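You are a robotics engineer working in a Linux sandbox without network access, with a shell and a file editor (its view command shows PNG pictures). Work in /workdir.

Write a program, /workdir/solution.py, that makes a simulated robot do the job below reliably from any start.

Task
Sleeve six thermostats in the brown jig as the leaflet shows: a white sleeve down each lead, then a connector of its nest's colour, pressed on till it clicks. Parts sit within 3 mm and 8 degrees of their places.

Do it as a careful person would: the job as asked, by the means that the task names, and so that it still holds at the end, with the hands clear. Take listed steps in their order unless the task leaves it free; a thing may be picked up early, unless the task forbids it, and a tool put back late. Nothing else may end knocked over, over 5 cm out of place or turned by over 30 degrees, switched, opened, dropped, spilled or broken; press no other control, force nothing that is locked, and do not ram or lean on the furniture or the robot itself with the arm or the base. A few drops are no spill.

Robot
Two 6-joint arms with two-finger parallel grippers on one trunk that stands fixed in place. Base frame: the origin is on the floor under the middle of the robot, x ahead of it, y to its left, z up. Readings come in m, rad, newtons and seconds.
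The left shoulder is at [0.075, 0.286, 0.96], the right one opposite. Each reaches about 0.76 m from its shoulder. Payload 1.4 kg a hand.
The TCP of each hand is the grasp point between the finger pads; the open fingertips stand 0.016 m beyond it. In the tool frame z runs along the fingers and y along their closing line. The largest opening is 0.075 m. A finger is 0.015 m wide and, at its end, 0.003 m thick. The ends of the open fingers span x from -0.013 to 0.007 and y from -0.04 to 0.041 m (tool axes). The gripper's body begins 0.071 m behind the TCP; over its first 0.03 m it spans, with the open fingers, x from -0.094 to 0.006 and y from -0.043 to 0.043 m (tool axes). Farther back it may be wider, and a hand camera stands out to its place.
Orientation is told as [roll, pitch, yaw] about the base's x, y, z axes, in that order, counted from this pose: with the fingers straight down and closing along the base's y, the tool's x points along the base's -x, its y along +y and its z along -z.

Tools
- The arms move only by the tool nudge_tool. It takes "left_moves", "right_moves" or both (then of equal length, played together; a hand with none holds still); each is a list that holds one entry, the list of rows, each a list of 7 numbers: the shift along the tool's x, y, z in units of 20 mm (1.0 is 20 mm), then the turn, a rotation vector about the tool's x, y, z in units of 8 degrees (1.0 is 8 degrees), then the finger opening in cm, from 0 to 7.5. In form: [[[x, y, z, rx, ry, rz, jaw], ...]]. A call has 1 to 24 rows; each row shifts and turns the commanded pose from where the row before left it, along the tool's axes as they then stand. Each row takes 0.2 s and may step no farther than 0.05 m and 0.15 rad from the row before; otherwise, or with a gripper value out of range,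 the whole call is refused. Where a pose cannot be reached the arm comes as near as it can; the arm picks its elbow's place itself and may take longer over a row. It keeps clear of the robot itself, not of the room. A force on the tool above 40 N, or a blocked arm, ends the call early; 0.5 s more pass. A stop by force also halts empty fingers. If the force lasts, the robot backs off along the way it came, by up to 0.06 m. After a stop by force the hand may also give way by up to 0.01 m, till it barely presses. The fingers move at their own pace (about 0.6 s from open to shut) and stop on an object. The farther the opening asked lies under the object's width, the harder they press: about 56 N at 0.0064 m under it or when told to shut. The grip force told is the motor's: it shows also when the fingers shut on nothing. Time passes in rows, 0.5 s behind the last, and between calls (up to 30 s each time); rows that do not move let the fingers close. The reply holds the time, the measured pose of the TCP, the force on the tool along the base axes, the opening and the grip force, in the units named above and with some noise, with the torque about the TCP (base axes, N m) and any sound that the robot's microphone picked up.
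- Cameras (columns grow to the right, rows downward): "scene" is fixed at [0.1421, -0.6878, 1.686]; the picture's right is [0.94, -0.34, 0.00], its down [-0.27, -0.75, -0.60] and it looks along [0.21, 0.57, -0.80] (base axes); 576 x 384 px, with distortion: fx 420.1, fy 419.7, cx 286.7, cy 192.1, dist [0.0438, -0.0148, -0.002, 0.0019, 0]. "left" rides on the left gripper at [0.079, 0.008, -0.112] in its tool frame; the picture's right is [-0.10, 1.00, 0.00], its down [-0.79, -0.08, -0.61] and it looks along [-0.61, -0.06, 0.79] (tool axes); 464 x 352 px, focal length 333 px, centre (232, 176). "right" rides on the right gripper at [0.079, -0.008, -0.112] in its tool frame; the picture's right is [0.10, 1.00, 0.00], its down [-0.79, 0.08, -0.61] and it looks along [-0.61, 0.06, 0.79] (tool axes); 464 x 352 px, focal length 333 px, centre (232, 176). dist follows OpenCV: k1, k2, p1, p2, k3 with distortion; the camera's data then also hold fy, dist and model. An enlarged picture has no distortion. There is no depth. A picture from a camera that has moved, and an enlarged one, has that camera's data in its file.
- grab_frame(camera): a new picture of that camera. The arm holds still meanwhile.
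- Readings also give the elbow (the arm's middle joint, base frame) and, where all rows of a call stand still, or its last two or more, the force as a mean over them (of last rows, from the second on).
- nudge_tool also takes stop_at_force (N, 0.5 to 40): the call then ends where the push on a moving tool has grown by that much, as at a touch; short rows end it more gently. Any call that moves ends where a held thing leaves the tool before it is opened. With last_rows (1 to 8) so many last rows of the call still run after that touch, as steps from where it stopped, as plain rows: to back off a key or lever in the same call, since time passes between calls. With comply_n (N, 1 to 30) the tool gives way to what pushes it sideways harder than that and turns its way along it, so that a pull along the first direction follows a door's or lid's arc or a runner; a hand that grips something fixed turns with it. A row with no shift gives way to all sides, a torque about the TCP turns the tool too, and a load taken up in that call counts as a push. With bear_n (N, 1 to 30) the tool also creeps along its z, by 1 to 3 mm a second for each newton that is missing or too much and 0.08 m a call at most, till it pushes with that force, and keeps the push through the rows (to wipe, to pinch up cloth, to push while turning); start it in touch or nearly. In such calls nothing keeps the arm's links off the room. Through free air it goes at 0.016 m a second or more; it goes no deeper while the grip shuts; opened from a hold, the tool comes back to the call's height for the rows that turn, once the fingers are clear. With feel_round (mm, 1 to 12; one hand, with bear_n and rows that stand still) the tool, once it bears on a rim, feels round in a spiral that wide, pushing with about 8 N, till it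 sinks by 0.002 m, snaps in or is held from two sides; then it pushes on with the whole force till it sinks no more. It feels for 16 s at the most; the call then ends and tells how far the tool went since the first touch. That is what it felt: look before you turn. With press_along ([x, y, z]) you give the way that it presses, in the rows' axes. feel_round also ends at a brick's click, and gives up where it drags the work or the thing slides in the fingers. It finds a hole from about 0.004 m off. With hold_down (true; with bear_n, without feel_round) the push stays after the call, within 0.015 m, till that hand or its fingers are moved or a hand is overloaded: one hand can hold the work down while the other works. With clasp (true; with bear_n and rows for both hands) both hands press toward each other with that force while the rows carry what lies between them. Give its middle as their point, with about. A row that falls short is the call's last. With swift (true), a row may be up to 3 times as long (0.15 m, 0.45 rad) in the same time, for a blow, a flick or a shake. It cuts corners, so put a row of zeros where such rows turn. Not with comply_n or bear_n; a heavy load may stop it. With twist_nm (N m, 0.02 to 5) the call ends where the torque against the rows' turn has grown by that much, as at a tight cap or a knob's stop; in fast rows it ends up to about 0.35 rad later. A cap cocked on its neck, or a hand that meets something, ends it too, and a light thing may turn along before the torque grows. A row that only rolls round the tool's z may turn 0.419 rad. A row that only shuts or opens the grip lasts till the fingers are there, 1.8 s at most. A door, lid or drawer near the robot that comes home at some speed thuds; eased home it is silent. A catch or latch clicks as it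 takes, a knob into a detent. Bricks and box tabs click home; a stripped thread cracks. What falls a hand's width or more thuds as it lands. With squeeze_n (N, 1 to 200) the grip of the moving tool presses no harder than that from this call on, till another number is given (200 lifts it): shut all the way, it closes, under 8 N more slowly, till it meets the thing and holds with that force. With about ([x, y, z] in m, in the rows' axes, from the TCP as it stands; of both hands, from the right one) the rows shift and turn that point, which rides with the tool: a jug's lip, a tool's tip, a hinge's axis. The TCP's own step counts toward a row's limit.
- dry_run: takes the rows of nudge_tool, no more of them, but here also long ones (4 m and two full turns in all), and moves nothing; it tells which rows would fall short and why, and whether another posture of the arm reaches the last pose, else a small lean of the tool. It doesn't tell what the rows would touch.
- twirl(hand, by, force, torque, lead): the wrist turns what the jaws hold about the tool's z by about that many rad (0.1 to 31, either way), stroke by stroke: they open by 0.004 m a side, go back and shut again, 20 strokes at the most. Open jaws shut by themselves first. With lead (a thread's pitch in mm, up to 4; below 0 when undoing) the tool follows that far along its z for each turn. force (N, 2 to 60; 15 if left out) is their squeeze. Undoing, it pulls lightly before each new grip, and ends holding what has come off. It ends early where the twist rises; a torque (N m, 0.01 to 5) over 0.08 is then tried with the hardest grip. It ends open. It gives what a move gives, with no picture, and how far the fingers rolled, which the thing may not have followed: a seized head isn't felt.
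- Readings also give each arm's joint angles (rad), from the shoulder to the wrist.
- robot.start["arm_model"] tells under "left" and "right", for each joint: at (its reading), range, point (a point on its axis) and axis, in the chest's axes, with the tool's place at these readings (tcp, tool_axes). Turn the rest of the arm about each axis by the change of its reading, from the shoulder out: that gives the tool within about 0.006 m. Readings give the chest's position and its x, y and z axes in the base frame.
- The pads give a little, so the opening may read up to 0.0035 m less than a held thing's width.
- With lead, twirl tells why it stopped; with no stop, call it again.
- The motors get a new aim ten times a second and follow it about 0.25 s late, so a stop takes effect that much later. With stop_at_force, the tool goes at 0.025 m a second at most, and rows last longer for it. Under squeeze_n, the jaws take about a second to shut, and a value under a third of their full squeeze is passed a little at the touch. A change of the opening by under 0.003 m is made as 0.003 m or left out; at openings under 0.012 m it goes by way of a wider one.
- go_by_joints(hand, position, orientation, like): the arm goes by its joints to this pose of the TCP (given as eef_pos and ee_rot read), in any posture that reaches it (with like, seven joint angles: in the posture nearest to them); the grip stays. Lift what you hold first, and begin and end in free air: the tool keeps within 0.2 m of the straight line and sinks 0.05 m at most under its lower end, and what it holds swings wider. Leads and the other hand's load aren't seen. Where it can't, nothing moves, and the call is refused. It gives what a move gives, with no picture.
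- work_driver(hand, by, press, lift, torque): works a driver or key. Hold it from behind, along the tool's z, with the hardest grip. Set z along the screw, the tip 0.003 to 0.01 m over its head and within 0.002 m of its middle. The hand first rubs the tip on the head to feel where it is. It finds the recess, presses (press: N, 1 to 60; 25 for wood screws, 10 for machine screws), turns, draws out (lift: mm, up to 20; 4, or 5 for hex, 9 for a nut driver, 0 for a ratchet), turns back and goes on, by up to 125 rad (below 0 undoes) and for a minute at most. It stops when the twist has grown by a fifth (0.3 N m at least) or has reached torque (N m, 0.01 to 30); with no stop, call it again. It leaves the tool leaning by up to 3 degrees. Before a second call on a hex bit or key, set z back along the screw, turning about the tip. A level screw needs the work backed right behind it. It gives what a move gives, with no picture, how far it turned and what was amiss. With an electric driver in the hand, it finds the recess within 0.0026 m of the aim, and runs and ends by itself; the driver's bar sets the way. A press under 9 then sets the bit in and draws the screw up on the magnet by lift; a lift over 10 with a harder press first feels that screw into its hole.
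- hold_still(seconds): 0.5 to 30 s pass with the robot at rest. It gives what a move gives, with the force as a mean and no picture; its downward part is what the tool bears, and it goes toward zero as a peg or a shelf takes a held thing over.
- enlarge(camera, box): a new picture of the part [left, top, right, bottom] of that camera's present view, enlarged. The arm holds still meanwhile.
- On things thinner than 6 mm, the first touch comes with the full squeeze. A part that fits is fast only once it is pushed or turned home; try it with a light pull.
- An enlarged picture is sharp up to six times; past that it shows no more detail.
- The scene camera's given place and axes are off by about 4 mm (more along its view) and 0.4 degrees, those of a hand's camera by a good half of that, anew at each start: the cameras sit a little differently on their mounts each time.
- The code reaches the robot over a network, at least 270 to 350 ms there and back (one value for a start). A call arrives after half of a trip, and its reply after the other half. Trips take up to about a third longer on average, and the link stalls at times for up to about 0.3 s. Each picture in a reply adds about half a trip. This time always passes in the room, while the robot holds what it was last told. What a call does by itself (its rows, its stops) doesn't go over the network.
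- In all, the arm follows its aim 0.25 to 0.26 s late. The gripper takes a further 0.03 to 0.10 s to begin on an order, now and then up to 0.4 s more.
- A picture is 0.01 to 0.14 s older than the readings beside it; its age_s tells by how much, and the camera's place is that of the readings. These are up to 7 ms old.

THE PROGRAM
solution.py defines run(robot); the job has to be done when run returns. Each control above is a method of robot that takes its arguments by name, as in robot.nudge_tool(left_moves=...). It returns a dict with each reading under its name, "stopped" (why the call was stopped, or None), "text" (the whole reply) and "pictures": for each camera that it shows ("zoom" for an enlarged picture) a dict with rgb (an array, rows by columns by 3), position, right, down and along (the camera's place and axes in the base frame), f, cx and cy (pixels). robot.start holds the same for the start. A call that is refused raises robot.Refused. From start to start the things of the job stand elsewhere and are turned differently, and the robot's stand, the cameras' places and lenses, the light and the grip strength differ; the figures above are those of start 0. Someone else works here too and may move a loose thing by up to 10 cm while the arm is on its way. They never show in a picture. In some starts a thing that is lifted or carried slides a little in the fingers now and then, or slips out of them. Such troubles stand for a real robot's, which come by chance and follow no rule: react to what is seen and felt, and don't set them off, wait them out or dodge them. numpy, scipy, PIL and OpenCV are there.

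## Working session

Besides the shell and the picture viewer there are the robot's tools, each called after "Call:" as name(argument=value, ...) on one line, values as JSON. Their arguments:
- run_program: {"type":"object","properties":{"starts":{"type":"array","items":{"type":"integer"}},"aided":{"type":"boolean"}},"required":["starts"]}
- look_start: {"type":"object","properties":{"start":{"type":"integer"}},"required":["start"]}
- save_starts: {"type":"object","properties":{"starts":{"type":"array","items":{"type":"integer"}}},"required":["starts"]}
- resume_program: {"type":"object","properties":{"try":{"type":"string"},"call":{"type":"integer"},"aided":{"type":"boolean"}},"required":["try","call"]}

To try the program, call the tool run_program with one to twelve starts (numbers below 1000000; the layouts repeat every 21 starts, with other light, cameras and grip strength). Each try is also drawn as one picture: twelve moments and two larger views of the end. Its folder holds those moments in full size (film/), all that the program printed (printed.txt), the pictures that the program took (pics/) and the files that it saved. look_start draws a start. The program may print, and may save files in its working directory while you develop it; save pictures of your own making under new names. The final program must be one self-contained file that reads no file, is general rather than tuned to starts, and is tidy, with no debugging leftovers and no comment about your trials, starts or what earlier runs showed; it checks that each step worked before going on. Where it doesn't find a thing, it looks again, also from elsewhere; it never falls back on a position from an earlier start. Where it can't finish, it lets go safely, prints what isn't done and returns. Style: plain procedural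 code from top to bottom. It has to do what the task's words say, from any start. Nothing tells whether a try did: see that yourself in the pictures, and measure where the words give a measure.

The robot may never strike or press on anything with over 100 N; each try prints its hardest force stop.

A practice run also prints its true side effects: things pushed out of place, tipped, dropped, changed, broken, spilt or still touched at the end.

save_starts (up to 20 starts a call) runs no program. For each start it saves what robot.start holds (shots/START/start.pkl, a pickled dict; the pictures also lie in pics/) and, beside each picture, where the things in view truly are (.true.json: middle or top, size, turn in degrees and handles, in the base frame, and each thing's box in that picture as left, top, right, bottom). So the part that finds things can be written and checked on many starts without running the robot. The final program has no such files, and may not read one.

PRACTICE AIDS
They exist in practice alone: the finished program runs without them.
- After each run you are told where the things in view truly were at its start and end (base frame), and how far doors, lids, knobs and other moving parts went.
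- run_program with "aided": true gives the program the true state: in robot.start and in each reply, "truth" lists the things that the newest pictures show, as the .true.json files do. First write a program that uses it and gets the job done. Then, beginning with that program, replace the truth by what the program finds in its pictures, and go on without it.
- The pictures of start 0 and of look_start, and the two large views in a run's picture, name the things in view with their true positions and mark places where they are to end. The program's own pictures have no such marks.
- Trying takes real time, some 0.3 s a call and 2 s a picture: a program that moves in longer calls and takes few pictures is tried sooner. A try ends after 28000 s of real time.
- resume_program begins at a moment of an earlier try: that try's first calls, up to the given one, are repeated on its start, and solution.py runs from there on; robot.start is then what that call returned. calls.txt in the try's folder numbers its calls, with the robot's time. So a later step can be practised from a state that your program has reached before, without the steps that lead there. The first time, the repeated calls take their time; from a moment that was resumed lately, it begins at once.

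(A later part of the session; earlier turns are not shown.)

Call:
run_program(starts=[3,4,10,11])

```text
start 3: the program ran to its end; ended at 189 s after 130 calls; force stops 0; side effects: none; picture: runs/008_start3/film.png
truly, at the start (base frame, m): stiff-lead thermostat middle [0.55, 0.295, 0.787], turned 150.0 degrees; short sleeve middle [0.537, -0.113, 0.777], turned -90.0 degrees; stiff-lead thermostat middle [0.375, 0.14, 0.787], turned -159.0 degrees; stiff-lead thermostat middle [0.561, 0.237, 0.787], turned 31.0 degrees; stiff-lead thermostat middle [0.405, 0.194, 0.787], turned -95.0 degrees; short sleeve middle [0.581, -0.113, 0.777], turned -90.0 degrees; stiff-lead thermostat middle [0.413, 0.02, 0.787], turned -118.0 degrees; short sleeve middle [0.581, -0.155, 0.777], turned -90.0 degrees; stiff-lead thermostat middle [0.448, 0.414, 0.787], turned 118.0 degrees; short sleeve middle [0.581, -0.197, 0.777], turned -90.0 degrees; red connector middle [0.362, 0.094, 0.745], turned 142.0 degrees; blue connector middle [0.586, 0.06, 0.745], turned -37.0 degrees; yellow connector middle [0.632, 0.036, 0.745], turned 108.0 degrees; blue connector middle [0.635, -0.135, 0.745], turned 176.0 degrees; red connector middle [0.383, -0.247, 0.745], turned -37.0 degrees; yellow connector middle [0.469, 0.149, 0.758], turned 122.0 degrees
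truly, at the end (base frame, m): stiff-lead thermostat middle [0.55, 0.295, 0.787], turned 150.0 degrees; short sleeve middle [0.537, -0.113, 0.777], turned -90.0 degrees; stiff-lead thermostat middle [0.375, 0.14, 0.787], turned -159.0 degrees; short sleeve middle [0.537, -0.155, 0.777], turned -90.0 degrees; stiff-lead thermostat middle [0.561, 0.237, 0.787], turned 31.0 degrees; short sleeve middle [0.537, -0.197, 0.777], turned -90.0 degrees; stiff-lead thermostat middle [0.405, 0.194, 0.787], turned -95.0 degrees; short sleeve middle [0.581, -0.113, 0.777], turned -90.0 degrees; stiff-lead thermostat middle [0.413, 0.02, 0.787], turned -118.0 degrees; short sleeve middle [0.581, -0.155, 0.777], turned -90.0 degrees; stiff-lead thermostat middle [0.448, 0.414, 0.787], turned 118.0 degrees; short sleeve middle [0.581, -0.197, 0.777], turned -90.0 degrees; red connector middle [0.362, 0.094, 0.745], turned 142.0 degrees; blue connector middle [0.586, 0.06, 0.745], turned -37.0 degrees; yellow connector middle [0.632, 0.036, 0.745], turned 108.0 degrees; blue connector middle [0.635, -0.135, 0.745], turned 176.0 degrees
   3.4 mount right [-1.1   0.41 -1.24] [ 0.02 -0.21 -0.02  0.22]
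   3.4 [ 0.5  -0.3   1.19] True
   7.7 off goal right [-4.79 -1.04 -0.85] [-0.01  0.43  0.08]
  12.1 mount left [ 0.11 -0.75  0.2 ] [ 0.04  0.47 -0.04 -0.46]
  12.1 [0.5  0.3  1.19] True
  16.2 jig [0.48 0.1  0.02]
  16.2 jig [480.52  96.07  10.38] 0.99
  16.2 holder [  29.87 -253.74    6.  ] 0.14 0.9 ['red', 'blue', 'yellow', 'blue', 'red', 'yellow']
  23.0 off goal right [ 5.33 -2.3  -2.05] [-0.42  0.08  0.08]
  52.5 off goal right [-0.01  0.55 -4.47] [-0.67  0.5  -0.51]

start 4: the program ran to its end; ended at 175 s after 127 calls; force stops 0; side effects: none; picture: runs/008_start4/film.png
truly, at the start (base frame, m): stiff-lead thermostat middle [0.536, 0.358, 0.787], turned 132.0 degrees; short sleeve middle [0.537, -0.213, 0.777], turned -90.0 degrees; stiff-lead thermostat middle [0.522, 0.188, 0.787], turned 20.0 degrees; short sleeve middle [0.537, -0.255, 0.777], turned -90.0 degrees; stiff-lead thermostat middle [0.65, 0.205, 0.787], turned -178.0 degrees; short sleeve middle [0.537, -0.297, 0.777], turned -90.0 degrees; stiff-lead thermostat middle [0.418, -0.081, 0.787], turned 47.0 degrees; short sleeve middle [0.581, -0.213, 0.777], turned -90.0 degrees; stiff-lead thermostat middle [0.518, 0.285, 0.787], turned 154.0 degrees; short sleeve middle [0.581, -0.255, 0.777], turned -90.0 degrees; stiff-lead thermostat middle [0.392, 0.077, 0.787], turned 114.0 degrees; short sleeve middle [0.581, -0.297, 0.777], turned -90.0 degrees; red connector middle [0.438, 0.087, 0.745], turned -16.0 degrees; yellow connector middle [0.534, -0.352, 0.745], turned -65.0 degrees; blue connector middle [0.4, -0.286, 0.745], turned 24.0 degrees; red connector middle [0.512, -0.387, 0.745], turned -101.0 degrees
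truly, at the end (base frame, m): stiff-lead thermostat middle [0.536, 0.358, 0.787], turned 132.0 degrees; short sleeve middle [0.537, -0.213, 0.777], turned -90.0 degrees; stiff-lead thermostat middle [0.522, 0.188, 0.787], turned 20.0 degrees; short sleeve middle [0.537, -0.255, 0.777], turned -90.0 degrees; stiff-lead thermostat middle [0.65, 0.205, 0.787], turned -178.0 degrees; short sleeve middle [0.537, -0.297, 0.777], turned -90.0 degrees; short sleeve middle [0.581, -0.213, 0.777], turned -90.0 degrees; stiff-lead thermostat middle [0.518, 0.285, 0.787], turned 154.0 degrees; short sleeve middle [0.581, -0.255, 0.777], turned -90.0 degrees; stiff-lead thermostat middle [0.392, 0.077, 0.787], turned 114.0 degrees; short sleeve middle [0.581, -0.297, 0.777], turned -90.0 degrees; red connector middle [0.438, 0.087, 0.745], turned -16.0 degrees; blue connector middle [0.601, -0.149, 0.745], turned -14.0 degrees; yellow connector middle [0.534, -0.352, 0.745], turned -65.0 degrees; blue connector middle [0.4, -0.286, 0.745], turned 24.0 degrees; red connector middle [0.512, -0.387, 0.745], turned -101.0 degrees
   3.4 off goal right [ 0.9  -1.51  3.74] [ 0.21 -0.66 -0.09]
   4.3 mount right [-1.59 -0.69  2.9 ] [-0.02  0.26  0.02 -0.26]
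   4.3 [ 0.5 -0.3  1.2] True
  11.8 mount left [ 0.8  -0.93  1.86] [ 0.03  0.33 -0.03 -0.32]
  11.8 [0.5  0.3  1.19] True
  15.8 jig [0.49 0.   0.  ]
  15.8 jig [486.03   0.06  -2.8 ] 0.88
  15.8 holder [  29.96 -254.21    6.  ] 0.02 0.86 ['red', 'blue', 'yellow', 'blue', 'red', 'yellow']
 115.1 off goal left [-3.4  -0.44 -3.85] [-0.08  0.75 -0.3 ]
 173.8 off goal left [4.25 2.81 0.99] [ 0.19  0.29 -0.6 ]

start 10: the program ran to its end; ended at 180 s after 135 calls; force stops 0; side effects: none; picture: runs/008_start10/film.png
truly, at the start (base frame, m): stiff-lead thermostat middle [0.6, 0.101, 0.787], turned 14.0 degrees; stiff-lead thermostat middle [0.375, 0.089, 0.787], turned 25.0 degrees; stiff-lead thermostat middle [0.638, 0.157, 0.787], turned 66.0 degrees; stiff-lead thermostat middle [0.498, 0.419, 0.787], turned 83.0 degrees; stiff-lead thermostat middle [0.547, 0.161, 0.787], turned 85.0 degrees; stiff-lead thermostat middle [0.54, 0.349, 0.787], turned 155.0 degrees; red connector middle [0.413, -0.034, 0.745], turned -118.0 degrees; blue connector middle [0.369, 0.15, 0.745], turned 59.0 degrees; yellow connector middle [0.432, -0.076, 0.745], turned -24.0 degrees; blue connector middle [0.395, -0.197, 0.745], turned -126.0 degrees; red connector middle [0.595, -0.06, 0.745], turned -151.0 degrees; yellow connector middle [0.519, -0.048, 0.745], turned 73.0 degrees; ceramic spacer middle [0.455, 0.516, 0.767], turned -90.0 degrees; red stop ring middle [0.503, 0.516, 0.766], turned -90.0 degrees; ceramic spacer middle [0.455, 0.56, 0.767], turned -90.0 degrees; adjusting spindle middle [0.551, 0.516, 0.768], turned -90.0 degrees
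truly, at the end (base frame, m): stiff-lead thermostat middle [0.6, 0.101, 0.787], turned 14.0 degrees; short sleeve middle [0.537, -0.163, 0.777], turned -90.0 degrees; stiff-lead thermostat middle [0.375, 0.089, 0.787], turned 25.0 degrees; short sleeve middle [0.537, -0.205, 0.777], turned -90.0 degrees; stiff-lead thermostat middle [0.638, 0.157, 0.787], turned 66.0 degrees; short sleeve middle [0.537, -0.247, 0.777], turned -90.0 degrees; stiff-lead thermostat middle [0.498, 0.419, 0.787], turned 83.0 degrees; short sleeve middle [0.581, -0.163, 0.777], turned -90.0 degrees; stiff-lead thermostat middle [0.547, 0.161, 0.787], turned 85.0 degrees; short sleeve middle [0.581, -0.205, 0.777], turned -90.0 degrees; stiff-lead thermostat middle [0.54, 0.349, 0.787], turned 155.0 degrees; short sleeve middle [0.581, -0.247, 0.777], turned -90.0 degrees; red connector middle [0.413, -0.034, 0.745], turned -118.0 degrees; blue connector middle [0.369, 0.15, 0.745], turned 59.0 degrees; yellow connector middle [0.432, -0.076, 0.745], turned -24.0 degrees; blue connector middle [0.395, -0.197, 0.745], turned -126.0 degrees
   3.4 mount right [1.42 0.41 4.09] [ 0.02 -0.28 -0.02  0.29]
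   3.4 [ 0.5  -0.3   1.19] True
  10.9 mount left [ 0.84 -0.83  0.95] [ 0.01  0.07 -0.01 -0.07]
  10.9 [0.5  0.3  1.19] True
  15.1 off goal left [-3.61 -2.09  0.24] [-0.35  0.34 -0.03]
  16.1 jig [0.49 0.04 6.27]
  16.1 jig [ 486.12   43.21 6279.96] 0.99
  16.1 holder [  30.06 -255.73    6.  ] -360.0 0.99 ['red', 'blue', 'yellow', 'blue', 'red', 'yellow']
  22.8 off goal right [-3.15 -1.82 -3.41] [-0.17  0.21  0.2 ]
  54.8 off goal right [-1.23 -3.2  -3.01] [-0.42  0.59 -0.42]
  77.6 off goal right [ 2.07 -2.3   3.98] [ 0.29 -0.16  0.57]
  86.0 off goal right [-3.99 -0.53 -1.75] [-0.07  0.63  0.04]
  97.7 off goal right [-2.54  3.12 -6.28] [-0.15 -0.5  -0.57]
 102.5 off goal left [ 5.42  2.66 -4.87] [ 0.56 -0.11  0.24]
 119.7 off goal left [-2.49 -1.57  3.03] [-0.58 -0.64  0.52]
 123.4 off goal left [-2.17  0.86 -5.44] [ 0.18  1.15 -0.64]
 172.2 off goal left [ 1.13  0.71 -4.95] [0.93 0.59 0.95]
 178.5 off goal left [ 7.99  0.41 -3.46] [-0.61 -0.64 -0.25]

start 11: the program ran to its end; ended at 204 s after 136 calls; force stops 0; side effects: none; picture: runs/008_start11/film.png
truly, at the start (base frame, m): stiff-lead thermostat middle [0.397, -0.465, 0.787], turned 124.0 degrees; short sleeve middle [0.229, -0.53, 0.777], turned -135.0 degrees; stiff-lead thermostat middle [0.497, -0.154, 0.787], turned -165.0 degrees; short sleeve middle [0.199, -0.56, 0.777], turned -135.0 degrees; stiff-lead thermostat middle [0.417, -0.057, 0.787], turned 78.0 degrees; short sleeve middle [0.17, -0.59, 0.777], turned -135.0 degrees; stiff-lead thermostat middle [0.368, -0.085, 0.787], turned -158.0 degrees; short sleeve middle [0.26, -0.561, 0.777], turned -135.0 degrees; stiff-lead thermostat middle [0.307, -0.177, 0.787], turned 161.0 degrees; short sleeve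 middle [0.231, -0.591, 0.777], turned -135.0 degrees; stiff-lead thermostat middle [0.41, -0.147, 0.787], turned -100.0 degrees; short sleeve middle [0.201, -0.621, 0.777], turned -135.0 degrees; red connector middle [0.356, -0.574, 0.745], turned 93.0 degrees; blue connector middle [0.359, -0.226, 0.745], turned 129.0 degrees; yellow connector middle [0.226, -0.351, 0.745], turned 57.0 degrees; blue connector middle [0.382, -0.515, 0.745], turned -89.0 degrees
truly, at the end (base frame, m): stiff-lead thermostat middle [0.397, -0.465, 0.787], turned 124.0 degrees; short sleeve middle [0.229, -0.53, 0.777], turned -135.0 degrees; stiff-lead thermostat middle [0.497, -0.154, 0.787], turned -165.0 degrees; short sleeve middle [0.199, -0.56, 0.777], turned -135.0 degrees; stiff-lead thermostat middle [0.417, -0.057, 0.787], turned 78.0 degrees; short sleeve middle [0.17, -0.59, 0.777], turned -135.0 degrees; stiff-lead thermostat middle [0.368, -0.085, 0.787], turned -158.0 degrees; short sleeve middle [0.26, -0.561, 0.777], turned -135.0 degrees; stiff-lead thermostat middle [0.307, -0.177, 0.787], turned 161.0 degrees; short sleeve middle [0.231, -0.591, 0.777], turned -135.0 degrees; stiff-lead thermostat middle [0.41, -0.147, 0.787], turned -100.0 degrees; short sleeve middle [0.201, -0.621, 0.777], turned -135.0 degrees; red connector middle [0.356, -0.574, 0.745], turned 93.0 degrees; blue connector middle [0.359, -0.226, 0.745], turned 129.0 degrees; yellow connector middle [0.226, -0.351, 0.745], turned 57.0 degrees; blue connector middle [0.382, -0.515, 0.745], turned -89.0 degrees
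   4.4 off goal right [-0.33 -1.42  4.87] [ 0.36 -0.43 -0.35]
   5.4 mount right [ 1.18  3.19 -0.75] [ 0.01 -0.07 -0.01  0.07]
   5.4 [ 0.5 -0.3  1.2] True
  12.7 off goal left [1.73 1.11 4.3 ] [ 0.06 -0.43  0.05]
  13.8 mount left [-2.37 -0.57  0.8 ] [-0.   -0.02  0.    0.02]
  13.8 [0.5 0.3 1.2] True
  18.1 jig [ 0.34 -0.34  5.5 ]
  18.1 jig [ 337.83 -342.93 5489.12] 1.0
  18.1 holder [  30.1  -256.18    6.  ] -359.98 0.79 ['red', 'blue', 'yellow', 'blue', 'red', 'yellow']
  44.5 off goal right [ 1.61  4.39 -0.72] [ 0.29 -0.07 -0.3 ]
 128.0 off goal left [-2.42 -2.31 -2.29] [ 0.13  0.29 -0.28]
 154.8 off goal left [ 1.99 -3.66  1.94] [-0.77 -0.03 -0.78]
 171.8 off goal left [-1.55 -1.79 -3.42] [-0.01  0.46 -0.81]
 176.0 off goal left [ 2.55 -2.28  2.15] [-0.31 -0.7   0.58]
 202.7 off goal left [ 4.3  -0.69 -2.58] [-0.03  0.27 -0.74]
```

```bash
cd /workdir && ls && wc -l src/*.py && cat src/00_head.py src/10_geom.py src/20_kin.py src/25_room.py
```

```text
base.py
build.py
cam.py
core.py
e1.py
kin.py
lib0.py
mont.py
pics
runs
shots
solution.py
src
start0
t1.py
t2.py
t3.py
t4.py
t5.py
t6.py
t7.py
t8.py
t9.py
   36 src/00_head.py
   57 src/10_geom.py
   68 src/20_kin.py
  103 src/25_room.py
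  171 src/30_move.py
  164 src/40_see.py
  150 src/50_bench.py
  749 total
"""Sleeve six thermostats in the brown jig.

The thermostats go into the nests, then a sleeve down each lead, then a connector of the
nest's colour onto each lead. Lengths are in metres. Places are told in a frame that is
tied to the jig as the scene camera sees it; the arms' readings are corrected to that frame.
"""
import pickle, time, traceback #dbg
import cv2
import numpy as np
from scipy import ndimage
from scipy.spatial.transform import Rotation

MM = 0.001
DEG = np.pi / 180
UP = np.array([0.0, 0.0, 1.0])
TOOL_DOWN = np.diag([-1.0, 1.0, -1.0])
SIDES = ("right", "left")
COLOURS = ("red", "yellow", "blue")

TABLE = 0.74
JIG_TOP = TABLE + 14 * MM
NEST_FLOOR = TABLE + 8 * MM
HOLDER_TOP = TABLE + 20 * MM
NEST_Y = (2.5 - np.arange(6)) * 48 * MM
HOLDER_SLEEVES = np.array([(x, y, 0) for x in (22, 66) for y in (42, 0, -42)]) * MM
HOLDER_HOLES = np.array([(x, y, 0) for x in (-24, -66) for y in (42, 0, -42)]) * MM

# What is known of the room and of the two arms; filled in by run.
world = {}
arms = {}


class Trouble(Exception):
    """A step did not work out and may be tried anew."""
def log(*a): #dbg
    print("%6.1f" % world.get("clock", 0), *[np.round(x, 2) if isinstance(x, (float, np.ndarray)) else x for x in a], flush=True) #dbg


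# ---------------------------------------------------------------- geometry

def norm(v):
    return np.linalg.norm(v, axis=-1)


def unit(v):
    return v / np.maximum(norm(v), 1e-12)[..., None]


def dot(a, b):
    return np.sum(a * b, axis=-1)


def flat(v):
    return v * np.array([1.0, 1.0, 0.0])


def turn(vector):
    return Rotation.from_rotvec(vector).as_matrix()


def turn_of(matrix):
    return Rotation.from_matrix(matrix).as_rotvec()


def yawed(angle):
    return turn(np.multiply.outer(angle, UP))


def heading(v):
    return np.arctan2(v[..., 1], v[..., 0])


def wrap(angle):
    return (angle + np.pi) % (2 * np.pi) - np.pi


def tool_axes(yaw, pitch):
    """Tool axes with the fingers leaning by pitch from straight down toward the heading yaw."""
    return yawed(yaw) @ turn(np.multiply.outer(pitch, [0.0, -1.0, 0.0])) @ TOOL_DOWN


def placed(frame, points):
    """Points of a frame (origin, axes) in the coordinates that the frame is told in."""
    return frame[0] + np.asarray(points) @ frame[1].T


def local(frame, points):
    return (np.asarray(points) - frame[0]) @ frame[1]


def jacobian(function, x, step=1e-5):
    value = function(x)
    return value, np.stack([(function(x + e) - value) / step for e in np.eye(len(x)) * step], -1)


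# ---------------------------------------------------------------- kinematics

def new_arm(side, start):
    model = start["arm_model"][side]
    moving = [0, 1, 3, 4, 5, 6]
    chest = np.array(start["chest position"])
    points = np.array(model["point"])[moving] + chest
    axes = unit(np.array(model["axis"])[moving])
    tcp = np.array(model["tcp"]) + chest
    frame = Rotation.from_matrix(np.array(model["tool_axes"]).T).as_matrix()
    wrist = points[4] + axes[4] * dot(points[5] - points[4], axes[4])
    arm = dict(side=side, base=flat(points[0]) + UP * points[1][2], wrist=frame.T @ (wrist - tcp),
               links=(norm(flat(points[1] - points[0])), norm(points[2] - points[1]),
                      norm(points[3] - points[2]), norm(wrist - points[3])),
               jaw=0.075, load=None, errors=np.zeros(len(ERROR_SPREAD)), sightings=[],
               shift=np.zeros(3), lean=np.zeros(3), white=np.ones(3))
    across = np.cross(UP, unit(flat(wrist - arm["base"])))
    senses = np.sign(dot(axes, np.array([UP, across, across, across, np.cross(wrist - points[3], across), frame[:, 2]])))
    limits = (np.array(model["range"])[moving] - np.array(model["at"])[moving][:, None]) * senses[:, None]
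    arm["limits"] = np.sort(limits + posture(arm, tcp, frame)[0][:, None], axis=1)
    camera = start["pictures"][side]
    lens = frame.T @ np.stack([camera["right"], camera["down"], camera["along"]], 1)
    arm["mount"] = (local((tcp, frame), camera["position"]), Rotation.from_matrix(lens).as_matrix())
    return arm


def posture(arm, p, axes):
    """Joint angles for tool poses, how far each is beyond the arm's length, and where the joints lie."""
    reach, upper, fore, link = arm["links"]
    wrist = p + axes @ arm["wrist"]
    out = unit(flat(wrist - arm["base"]))
    across = np.cross(UP, out)
    z = axes[..., 2]
    ahead = unit(z - dot(z, across)[..., None] * across)
    knuckle = wrist - link * ahead
    shoulder = arm["base"] + reach * out
    u, v = dot(knuckle - shoulder, out), (knuckle - shoulder)[..., 2]
    bend = np.arccos(np.clip((u * u + v * v - upper ** 2 - fore ** 2) / (2 * upper * fore), -1, 1))
    lift = np.arctan2(u, v) - np.arctan2(fore * np.sin(bend), upper + fore * np.cos(bend))
    pitch = np.arctan2(dot(ahead, out), ahead[..., 2]) % (2 * np.pi) - lift - bend
    pivot = np.cross(ahead, across)
    roll = np.arctan2(dot(np.cross(axes[..., 0], pivot), z), -dot(pivot, axes[..., 0]))
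    angles = np.stack([heading(out), lift, bend, pitch, np.arcsin(np.clip(dot(z, across), -1, 1)), roll], -1)
    elbow = shoulder + upper * (np.sin(lift)[..., None] * out + np.cos(lift)[..., None] * UP)
    joints = dict(shoulder=shoulder, elbow=elbow, knuckle=knuckle, wrist=wrist, across=across, pivot=pivot)
    return angles, np.hypot(u, v) - upper - fore, joints


def pose_at(arm, angles):
    reach, upper, fore, link = arm["links"]
    swing, lift, bend, pitch, side, roll = angles
    out = np.array([np.cos(swing), np.sin(swing), 0.0])
    across = np.cross(UP, out)
    along = [np.sin(a) * out + np.cos(a) * UP for a in np.cumsum([lift, bend, pitch])]
    z = np.cos(side) * along[2] + np.sin(side) * across
    x = turn(z * roll) @ np.cross(across, along[2])
    axes = np.stack([x, np.cross(z, x), z], 1)
    wrist = arm["base"] + reach * out + upper * along[0] + fore * along[1] + link * along[2]
    return wrist - axes @ arm["wrist"], axes


def joint_room(arm, p, axes):
    """Angle that is left to the nearest joint stop; below zero out of reach."""
    angles, beyond, _ = posture(arm, p, axes)
    room = np.minimum(angles - arm["limits"][:, 0], arm["limits"][:, 1] - angles).min(-1)
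    return np.minimum(room, -beyond * 12)


# ---------------------------------------------------------------- keeping clear

def finger_balls(opening):
    """Balls (x, y, z, radius) that fill the two fingers, in the tool's frame."""
    balls = []
    for z, thick in ((14.5, 3), (11, 3.6), (6, 4.4), (0, 5.3), (-8, 6.5), (-16, 9), (-26, 13), (-38, 18)):
        back = -21 + z + 0.7 * thick
        for x in np.linspace(7 - thick / 2, back, int((7 - back) / max(thick, 4.5)) + 2):
            balls += [(x, s * (opening / MM + thick) / 2, z, thick / 2) for s in (-1, 1)]
    return np.array(balls) * MM


def hand_balls(arm, opening):
    wide = opening / MM / 2 + 12
    balls = [(x, s * wide, -60, 13) for x in (-5, -26, -47, -68, -89) for s in (-1, 1)]
    balls += [(x, y, -85, 17) for x in (-9, -33, -57, -81) for y in (-30, 0, 30)]
    balls += [(-44, 0, z, 33) for z in (-115, -145, -175)]
    beside = arm["mount"][0][1] / MM
    balls += [(x, beside, -124, 8) for x in (0, 14, 28, 42, 56)] + [(85, beside, -121, 20)]
    return np.array(balls) * MM


def arm_balls(arm, p, axes, opening):
    """Middles and radii of the balls that fill the hand and the links, for several poses."""
    hand = hand_balls(arm, opening)
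    joints = posture(arm, p, axes)[2]
    links = [joints["wrist"] + 0.05 * joints["pivot"], joints["wrist"]]
    links += [joints["knuckle"] + t * (joints["elbow"] - joints["knuckle"]) for t in (0, 0.25, 0.5, 0.75, 1)]
    links += [(joints["elbow"] + joints["shoulder"]) / 2]
    middles = np.concatenate([p[:, None] + hand[:, :3] @ axes.transpose(0, 2, 1), np.stack(links, 1)], 1)
    return middles, np.r_[hand[:, 3], np.array([50, 38, 48, 42, 42, 42, 55, 45]) * MM]


def box_gap(points, frame, low, high):
    inside = local(frame, points)
    out = np.maximum(np.array(low) - inside, inside - np.array(high))
    return norm(np.maximum(out, 0)) + np.minimum(out.max(-1), 0)


def rod_gap(points, a, b, radius):
    t = np.clip((points - a) @ (b - a) / max(dot(b - a, b - a), 1e-12), 0, 1)
    return norm(points - a - t[..., None] * (b - a)) - radius


def room_gap(points, spare=()):
    """Distance from points to the bench and to what stands on it, but for the parts to be spared."""
    gap = points[..., 2] - TABLE
    for box in world["boxes"]:
        gap = np.minimum(gap, box_gap(points, *box))
    low = points[..., 2] < TABLE + 0.2
    some, least = points[low], gap[low]
    for part in world["parts"]:
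        if not any(part is other for other in spare):
            for rod in rods_of(part):
                least = np.minimum(least, rod_gap(some, *rod))
    gap[low] = least
    return gap


def clearance(arm, p, axes, opening, spare=(), alone=False):
    """Free room round the fingers with their load, and round the rest of the arm, for several poses."""
    p, axes = np.reshape(p, (-1, 3)), np.reshape(axes, (-1, 3, 3))
    fingers = finger_balls(opening)
    if arm["load"] is not None:
        fingers = np.vstack([fingers, arm["load"]])
    tips = p[:, None] + fingers[:, :3] @ axes.transpose(0, 2, 1)
    middles, radii = arm_balls(arm, p, axes, opening)
    near = (room_gap(tips, spare) - fingers[:, 3]).min(1)
    far = (room_gap(middles, spare) - radii).min(1)
    own = rod_gap(middles[:, :-3], arm["base"] - 0.07 * UP, arm["base"], 0.05) - radii[:-3]
    shoulder, elbow = (posture(arm, p, axes)[2][name][:, None] for name in ("shoulder", "elbow"))
    for t in (0.3, 0.55, 0.8):
        hand = norm(middles[:, :-8] - shoulder - t * (elbow - shoulder)) - radii[:-8] - 0.04
        far = np.minimum(far, hand.min(1))
    far = np.minimum(far, own.min(1))
    if not alone:
        far = np.minimum(far, arms_gap(arm, p, axes, opening, other_arm(arm), tool_pose(other_arm(arm))) - 0.01)
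    return near, far


def arms_gap(arm, p, axes, opening, other, other_pose):
    def balls(which, at, turned, jaw):
        middles, radii = arm_balls(which, at, turned, jaw)
        fingers = np.array([(x, s * (jaw / MM / 2 + 4), z, r) for x, z, r in ((0, 4, 14), (-14, -22, 24), (-44, -40, 20))
                            for s in (-1, 1)]) * MM
        tips = at[:, None] + fingers[:, :3] @ turned.transpose(0, 2, 1)
        return np.concatenate([middles, tips], 1), np.r_[radii, fingers[:, 3]]

    mine, my_radii = balls(arm, np.reshape(p, (-1, 3)), np.reshape(axes, (-1, 3, 3)), opening)
    theirs, their_radii = balls(other, other_pose[0][None], other_pose[1][None], other["jaw"])
    return (norm(mine[:, :, None] - theirs[0]) - my_radii[:, None] - their_radii).min((1, 2))


def lowest_point(arm, p, axes):
    p, axes = np.reshape(p, (-1, 3)), np.reshape(axes, (-1, 3, 3))
    balls = np.vstack([finger_balls(arm["jaw"]), hand_balls(arm, arm["jaw"])] + [arm["load"]] * (arm["load"] is not None))
    return (p[:, None, 2] + axes[:, 2] @ balls[:, :3].T - balls[:, 3]).min(1)


def other_arm(arm):
    return arms["left" if arm["side"] == "right" else "right"]
```

```bash
cd /workdir && cat src/30_move.py src/40_see.py
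```

```text
# ---------------------------------------------------------------- moving

# Spread of what makes the true hand differ from its reading: joint offsets, sag of the
# joints under the arm's weight, and the shift and tilt of the arm's foot.
ERROR_SPREAD = np.r_[np.full(6, 1.5 * DEG), np.full(4, 2.0 * DEG), np.full(3, 8 * MM), np.full(2, 0.3 * DEG)]
CRUISE = TABLE + 0.135


def error_basis(arm, p, axes):
    """Shift and turn of the hand (6 rows) for each kind of error (columns)."""
    joints = posture(arm, p, axes)[2]
    across = joints["across"]
    hinges = [(UP, arm["base"]), (across, joints["shoulder"]), (across, joints["elbow"]), (across, joints["knuckle"]),
              (joints["pivot"], joints["wrist"]), (axes[:, 2], joints["wrist"])]
    columns = [np.r_[np.cross(axis, p - at), axis] for axis, at in hinges]
    weight = joints["wrist"] + 0.05 * axes[:, 2]
    columns += [columns[i] * dot(np.cross(weight - hinges[i][1], -UP), hinges[i][0]) / lever
                for i, lever in ((1, 0.5), (2, 0.4), (3, 0.2), (4, 0.2))]
    columns += [np.r_[e, 0, 0, 0] for e in np.eye(3)]
    columns += [np.r_[np.cross(e, p - arm["base"]), e] for e in np.eye(3)[:2]]
    return np.array(columns).T


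def pose_error(arm, p, axes):
    return error_basis(arm, p, axes) @ arm["errors"]


def true_pose(arm, reading):
    error = pose_error(arm, *reading)
    return reading[0] + error[:3], turn(error[3:]) @ reading[1]


def reading_for(arm, p, axes):
    error = pose_error(arm, p, axes)
    error = pose_error(arm, p - error[:3], turn(-error[3:]) @ axes)
    return p - error[:3], turn(-error[3:]) @ axes


def tool_pose(arm):
    return true_pose(arm, arm["reading"])


def take_readings(reply):
    world["clock"] = reply["clock"]
    for side, arm in arms.items():
        arm["reading"] = (np.array(reply[side + "_eef_pos"]),
                          Rotation.from_euler("xyz", reply[side + "_ee_rot"]).as_matrix() @ TOOL_DOWN)
        arm["opening"] = reply[side + "_opening"]
        arm["force"] = np.array(reply[side + "_contact_force"])


def play(arm, poses, rest=0, **options):
    """Send the commanded pose through these poses, told as readings. Returns the last reply."""
    rows = []
    for p, axes in poses:
        at, frame = arm["aim"]
        rows.append([*local(arm["aim"], p) / 0.02, *turn_of(frame.T @ axes) / (8 * DEG), arm["jaw"] * 100])
        arm["aim"] = (p, axes)
    rows += [[0, 0, 0, 0, 0, 0, arm["jaw"] * 100]] * rest
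    for first in range(0, len(rows), 24):
        moves = {arm["side"] + "_moves": [np.array(rows[first:first + 24], float).tolist()]}
        reply = world["robot"].nudge_tool(**moves, **options)
        take_readings(reply)
        if reply["stopped"]:
            log("STOPPED", arm["side"], reply["stopped"], arm["force"]) #dbg
            arm["aim"] = arm["reading"]
            break
    return reply


def straight(start, goal, pace=0.03, swing=0.12):
    spin = turn_of(goal[1] @ start[1].T)
    count = int(max(norm(goal[0] - start[0]) / pace, norm(spin) / swing)) + 1
    return [(start[0] + t * (goal[0] - start[0]), turn(t * spin) @ start[1]) for t in np.arange(1, count + 1) / count]


def by_joints(arm, start, goal):
    first, last = posture(arm, *start)[0], posture(arm, *goal)[0]
    count = 2
    while True:
        poses = [pose_at(arm, first + t * (last - first)) for t in np.linspace(0, 1, count + 1)]
        excess = max(max(norm(b[0] - a[0]) / 0.04, norm(turn_of(b[1] @ a[1].T)) / 0.14) for a, b in zip(poses, poses[1:]))
        if excess <= 1:
            return poses[1:]
        count = int(count * excess) + 1


def stacked(poses):
    return np.array([pose[0] for pose in poses]), np.array([pose[1] for pose in poses])


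def raised(arm, pose, height):
    """A pose above this one with all of the hand above the height, drawn in and leant as the joints need."""
    p, axes = pose
    out = unit(flat(p - arm["base"]))
    choices = [(pull, lean) for pull in np.arange(0, 0.21, 0.02) for lean in np.arange(-30, 41, 10) * DEG]
    choices.sort(key=lambda c: c[0] + 0.1 * abs(c[1]))
    turned = turn(np.array([lean * np.cross(out, UP) for _, lean in choices])) @ axes
    points = np.array([p - pull * out for pull, _ in choices])
    points[:, 2] += np.maximum(height - lowest_point(arm, points, turned), 0)
    good = np.flatnonzero(joint_room(arm, points, turned) > min(0.06, joint_room(arm, p, axes) - 0.001))
    return (points[good[0]], turned[good[0]]) if len(good) else None


def way_is_free(arm, start, poses, spare):
    """The way must keep its distance; it may be as close to things as its two ends are."""
    p, axes = stacked([start] + poses)
    p, axes = np.vstack([p, (p[1:] + p[:-1]) / 2]), np.vstack([axes, axes[1:]])
    ends = [0, len(poses)]
    room = joint_room(arm, p, axes)
    if room.min() < min(0.02, room[ends].min() - 0.001):
        return False
    near, far = clearance(arm, p, axes, arm["jaw"], spare)
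    return near.min() > min(0.006, near[ends].min() - 0.001) and far.min() > min(0.01, far[ends].min() - 0.001)


def find_way(arm, start, goal, spare):
    if norm(goal[0] - start[0]) < 0.07 and norm(turn_of(goal[1] @ start[1].T)) < 0.5:
        if way_is_free(arm, start, straight(start, goal), spare):
            return straight(start, goal)
    swings = [posture(arm, *pose)[0][0] for pose in (start, goal)]
    tucked = [[], [pose_at(arm, [np.mean(swings), 0.1, 1.5, 1.0, 0, 0])],
              [pose_at(arm, [swing, -0.4, 1.8, 1.0, 0, 0]) for swing in swings]]
    for between in tucked:
        for height in (CRUISE, CRUISE + 0.04, CRUISE + 0.1):
            above = [raised(arm, pose, height) for pose in (start, goal)]
            if above[0] is None or above[1] is None:
                continue
            stops = [above[0]] + between + [above[1]]
            middle = sum((by_joints(arm, a, b) for a, b in zip(stops, stops[1:])), [])
            poses = straight(start, above[0], 0.025) + middle + straight(above[1], goal, 0.025)
            if lowest_point(arm, *stacked(middle)).min() > CRUISE - 0.012 and way_is_free(arm, start, poses, spare):
                return poses
    return None


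def travel(arm, p, axes, spare=()):
    """Take the hand to a pose through free air, over the top of the things on the bench."""
    arm["aim"] = arm["reading"]
    start = tool_pose(arm)
    poses = find_way(arm, start, (p, axes), spare)
    if poses is None:
        raise Trouble("no free way for the %s arm" % arm["side"])
    readings = []
    for pose in poses:
        readings += straight(readings[-1] if readings else arm["aim"], reading_for(arm, *pose), 0.048, 0.148)
    for attempt in range(3):
        if play(arm, readings)["stopped"]:
            raise Trouble("the %s arm was stopped on its way" % arm["side"])
        goal = arm["aim"]
        if norm(goal[0] - arm["reading"][0]) < 4 * MM and norm(turn_of(goal[1] @ arm["reading"][1].T)) < 1.5 * DEG:
            return
        log("off goal", arm["side"], (goal[0] - arm["reading"][0]) / MM, turn_of(goal[1] @ arm["reading"][1].T) / DEG) #dbg
        arm["aim"] = arm["reading"]
        readings = straight(arm["aim"], goal)
    raise Trouble("the %s arm did not get to its goal" % arm["side"])


def step(arm, shift=np.zeros(3), spin=np.zeros(3), about=None, pace=0.01, rest=0, **options):
    """Shift the commanded pose, and turn it about a point."""
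    p, axes = arm["aim"]
    lever = np.zeros(3) if about is None else tool_pose(arm)[0] - about
    goal = (p + shift + turn(spin) @ lever - lever, turn(spin) @ axes)
    return play(arm, straight(arm["aim"], goal, pace), rest, **options)


def set_jaw(arm, opening, **options):
    arm["jaw"] = opening
    return play(arm, [], 1, **options)


# ---------------------------------------------------------------- pictures

def project(view, points):
    inside = local(view["pose"], points)
    return view["centre"] + view["f"] * inside[..., :2] / np.maximum(inside[..., 2:], 1e-3)


def rays(view, pixels):
    slope = (np.asarray(pixels, float) - view["centre"]) / view["f"]
    return unit(np.concatenate([slope, np.ones_like(slope[..., :1])], -1) @ view["pose"][1].T)


def on_level(view, pixels, height):
    ray = rays(view, pixels)
    return view["pose"][0] + ray * (height - view["pose"][0][2]) / np.minimum(ray[..., 2:], -1e-6)


def pixels_per_metre(view, point):
    return view["f"] / local(view["pose"], point)[..., 2]


def in_picture(view, pixels, margin=2):
    size = np.array(view["rgb"].shape[1::-1])
    return np.all((pixels >= margin) & (pixels <= size - 1 - margin), -1)


def sample(image, pixels, outside=0.0):
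    shape = pixels.shape[:-1]
    count = int(np.prod(shape))
    padded = np.zeros((-(-count // 1000) * 1000, 2), np.float32)
    padded[:count] = np.clip(pixels.reshape(-1, 2), -9, 9999)
    values = cv2.remap(image, padded.reshape(-1, 1000, 2), None, cv2.INTER_LINEAR, borderValue=(outside,) * 3)
    return values.reshape((-1,) + image.shape[2:])[:count].reshape(shape + image.shape[2:])


def ramp(x, low, high):
    return np.clip((x - low) / (high - low), 0, 1)


def new_view(picture, white, pose=None):
    """A picture with its camera, and how much each pixel has of the colours that matter."""
    rgb = picture["rgb"].astype(np.float32) * white.astype(np.float32)
    logs = np.log(cv2.GaussianBlur(rgb, (0, 0), 0.6) + 8)
    warm, cold = logs[..., 0] - logs[..., 1], logs[..., 2] - logs[..., 1]
    lens = np.stack([picture["right"], picture["down"], picture["along"]], 1)
    view = dict(rgb=rgb, grey=rgb.mean(2), warm=warm, cold=cold, f=picture["f"], arm=None,
                centre=np.array([picture["cx"], picture["cy"]]) - 0.5,
                pose=pose or (np.array(picture["position"]), Rotation.from_matrix(lens).as_matrix()),
                red=ramp(warm + cold, 0.35, 0.7), blue=ramp(cold - warm, 0.35, 0.7),
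                yellow=ramp(-cold - 1.5 * warm, 0.1, 0.35), free=np.ones(rgb.shape[:2], np.float32))
    view["brown"] = ramp(warm, 0.14, 0.3) * (1 - view["red"]) * (1 - view["yellow"])
    return view


def camera_pose(arm, tool):
    return placed(tool, arm["mount"][0] + arm["shift"]), tool[1] @ arm["mount"][1]


def tool_of(arm, camera, shift):
    axes = camera[1] @ arm["mount"][1].T
    return camera[0] - axes @ (arm["mount"][0] + shift), axes


def finger_outlines(opening):
    corners = [(7, 16, 3), (-6, 16, 3), (7, -12, 7), (-34, -12, 7), (7, -55, 25), (-95, -50, 25)]
    for sign in (-1, 1):
        for rows in (corners[:4], corners[2:]):
            yield np.array([(x, sign * (opening / MM / 2 + y), z) for x, z, thick in rows for y in (0, thick)]) * MM
    yield np.array([(x, y, z) for x in (7, -95) for y in (-65, 65) for z in (-60, -80)]) * MM


def hand_view(arm, picture):
    view = new_view(picture, arm["white"])
    view["reading"] = tool_of(arm, view["pose"], np.zeros(3))
    tool = true_pose(arm, view["reading"])
    view["pose"], view["arm"] = camera_pose(arm, tool), arm
    for outline in finger_outlines(arm["opening"]):
        hull = cv2.convexHull(np.clip(project(view, placed(tool, outline)), -9999, 9999).astype(np.int32))
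        cv2.fillConvexPoly(view["free"], hull, 0.0)
    view["free"] = cv2.erode(view["free"], np.ones((2 * int(view["f"] / 200) + 1,) * 2, np.uint8))
    return view


def look(arm, point=None, zoom=1.0):
    """A picture from a hand's camera, or from the scene camera if arm is None, enlarged about a point."""
    name = arm["side"] if arm else "scene"
    whole = world["robot"].start["pictures"][name]
    size = np.array(whole["rgb"].shape[1::-1])
    middle = size / 2
    if point is not None:
        pose = camera_pose(arm, tool_pose(arm)) if arm else world["scene"]
        middle = project(dict(pose=pose, f=whole["f"], centre=np.array([whole["cx"], whole["cy"]])), point)
    span = np.round(size / zoom)
    corner = np.clip(np.round(middle - span / 2), 0, size - span)
    if arm and zoom == 1:
        picture = world["robot"].grab_frame(camera=name)["pictures"][name]
    else:
        picture = world["robot"].enlarge(camera=name, box=[int(x) for x in (*corner, *(corner + span))])["pictures"]["zoom"]
    view = hand_view(arm, picture) if arm else new_view(picture, world["white"], world["scene"])
    keep(view, picture) #dbg
    return view
def keep(view, picture): #dbg
    world["shots"] = view["n"] = world.get("shots", 0) + 1 #dbg
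    arm = view["arm"] #dbg
    pickle.dump(dict(picture=picture, pose=view["pose"], reading=view.get("reading"), clock=world.get("clock"), arm=arm and {k: v for k, v in arm.items() if k != "sightings"}, world={k: v for k, v in world.items() if k != "robot"}), open("v%03d.pkl" % view["n"], "wb")) #dbg


def white_balance(rgb):
    """Gains that make the bench grey; it fills most of a picture of the work."""
    pixels = rgb.reshape(-1, 3).astype(float) + 8
    cast = np.median(np.log(pixels / pixels[:, 1:2]), axis=0)
    return np.exp(-cast)


def fit_edges(view, outline, x, spread, reaches, image=None):
    """Fit the numbers x so that the outline comes to lie on edges of the picture.

    outline(x) gives pixels (n, 2, 2): points and their neighbours along the edge. spread is how far x
    may be off, reaches how far (pixels) an edge is sought in each round. Returns x, its information
    matrix, and for each point how far it lies from its edge (inf with no edge, nan if out of sight).
    """
    image = cv2.GaussianBlur(view["rgb"] if image is None else image, (0, 0), 0.7)
    image = image.reshape(image.shape[:2] + (-1,))
    first, prior = np.array(x, float), np.diag(1 / np.square(spread))
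    x = first.copy()
    for reach in reaches:
        pixels = outline(x)
        along = unit(pixels[:, 1] - pixels[:, 0])
        normal = np.stack([-along[:, 1], along[:, 0]], 1)
        offsets = np.arange(-reach - 1, reach + 1.01, 0.25)
        line = pixels[:, :1] + normal[:, None] * offsets[:, None]
        profile = np.mean([sample(image, line + t * along[:, None]) for t in (-1, 0, 1)], 0).reshape(len(line), len(offsets), -1)
        slope = norm(profile[:, 8:] - profile[:, :-8]) * (1 - 0.3 * (offsets[4:-4] / reach) ** 2)
        best = slope.argmax(1)
        found, strength = offsets[4:-4][best], slope.max(1)
        seen = (sample(view["free"], pixels[:, 0] + normal * found[:, None]) > 0.99) & in_picture(view, pixels[:, 0], 4)
        usable = seen * ramp(strength, 5, 20) * (best > 0) * (best < slope.shape[1] - 1)
        slopes = jacobian(lambda y: dot(outline(y)[:, 0], normal), x)[1]
        change = np.zeros(len(x))
        for width in np.geomspace(reach, max(reach / 4, 0.5), 6):
            weights = usable / (1 + ((found - slopes @ change) / width) ** 2) ** 2 / (1 + width) ** 2
            information = (slopes.T * weights) @ slopes
            change = np.linalg.solve(information + prior, slopes.T @ (weights * found) + prior @ (first - x))
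        x = x + change
    miss = np.where(usable > 0.2, abs(found - slopes @ change), np.inf)
    return x, information, np.where(seen, miss, np.nan)


def edge_line(a, b, count):
    points = np.array(a) + np.linspace(0.1, 0.9, count)[:, None] * (np.array(b) - np.array(a))
    return np.stack([points, points + 0.1 * MM * unit(np.array(b) - np.array(a))], 1)


def edge_box(x, y, z, counts):
    """Edges of a level rectangle; counts are the points on a side along x and on one along y."""
    lines = [edge_line((x[0], at, z), (x[1], at, z), counts[0]) for at in y]
    return np.vstack(lines + [edge_line((at, y[0], z), (at, y[1], z), counts[1]) for at in x])


def edge_ring(middle, radius, count):
    angles = np.arange(count)[:, None] * 2 * np.pi / count + np.array([0, 0.02])
    return np.array(middle) + radius * np.stack([np.cos(angles), np.sin(angles), 0 * angles], -1)
```

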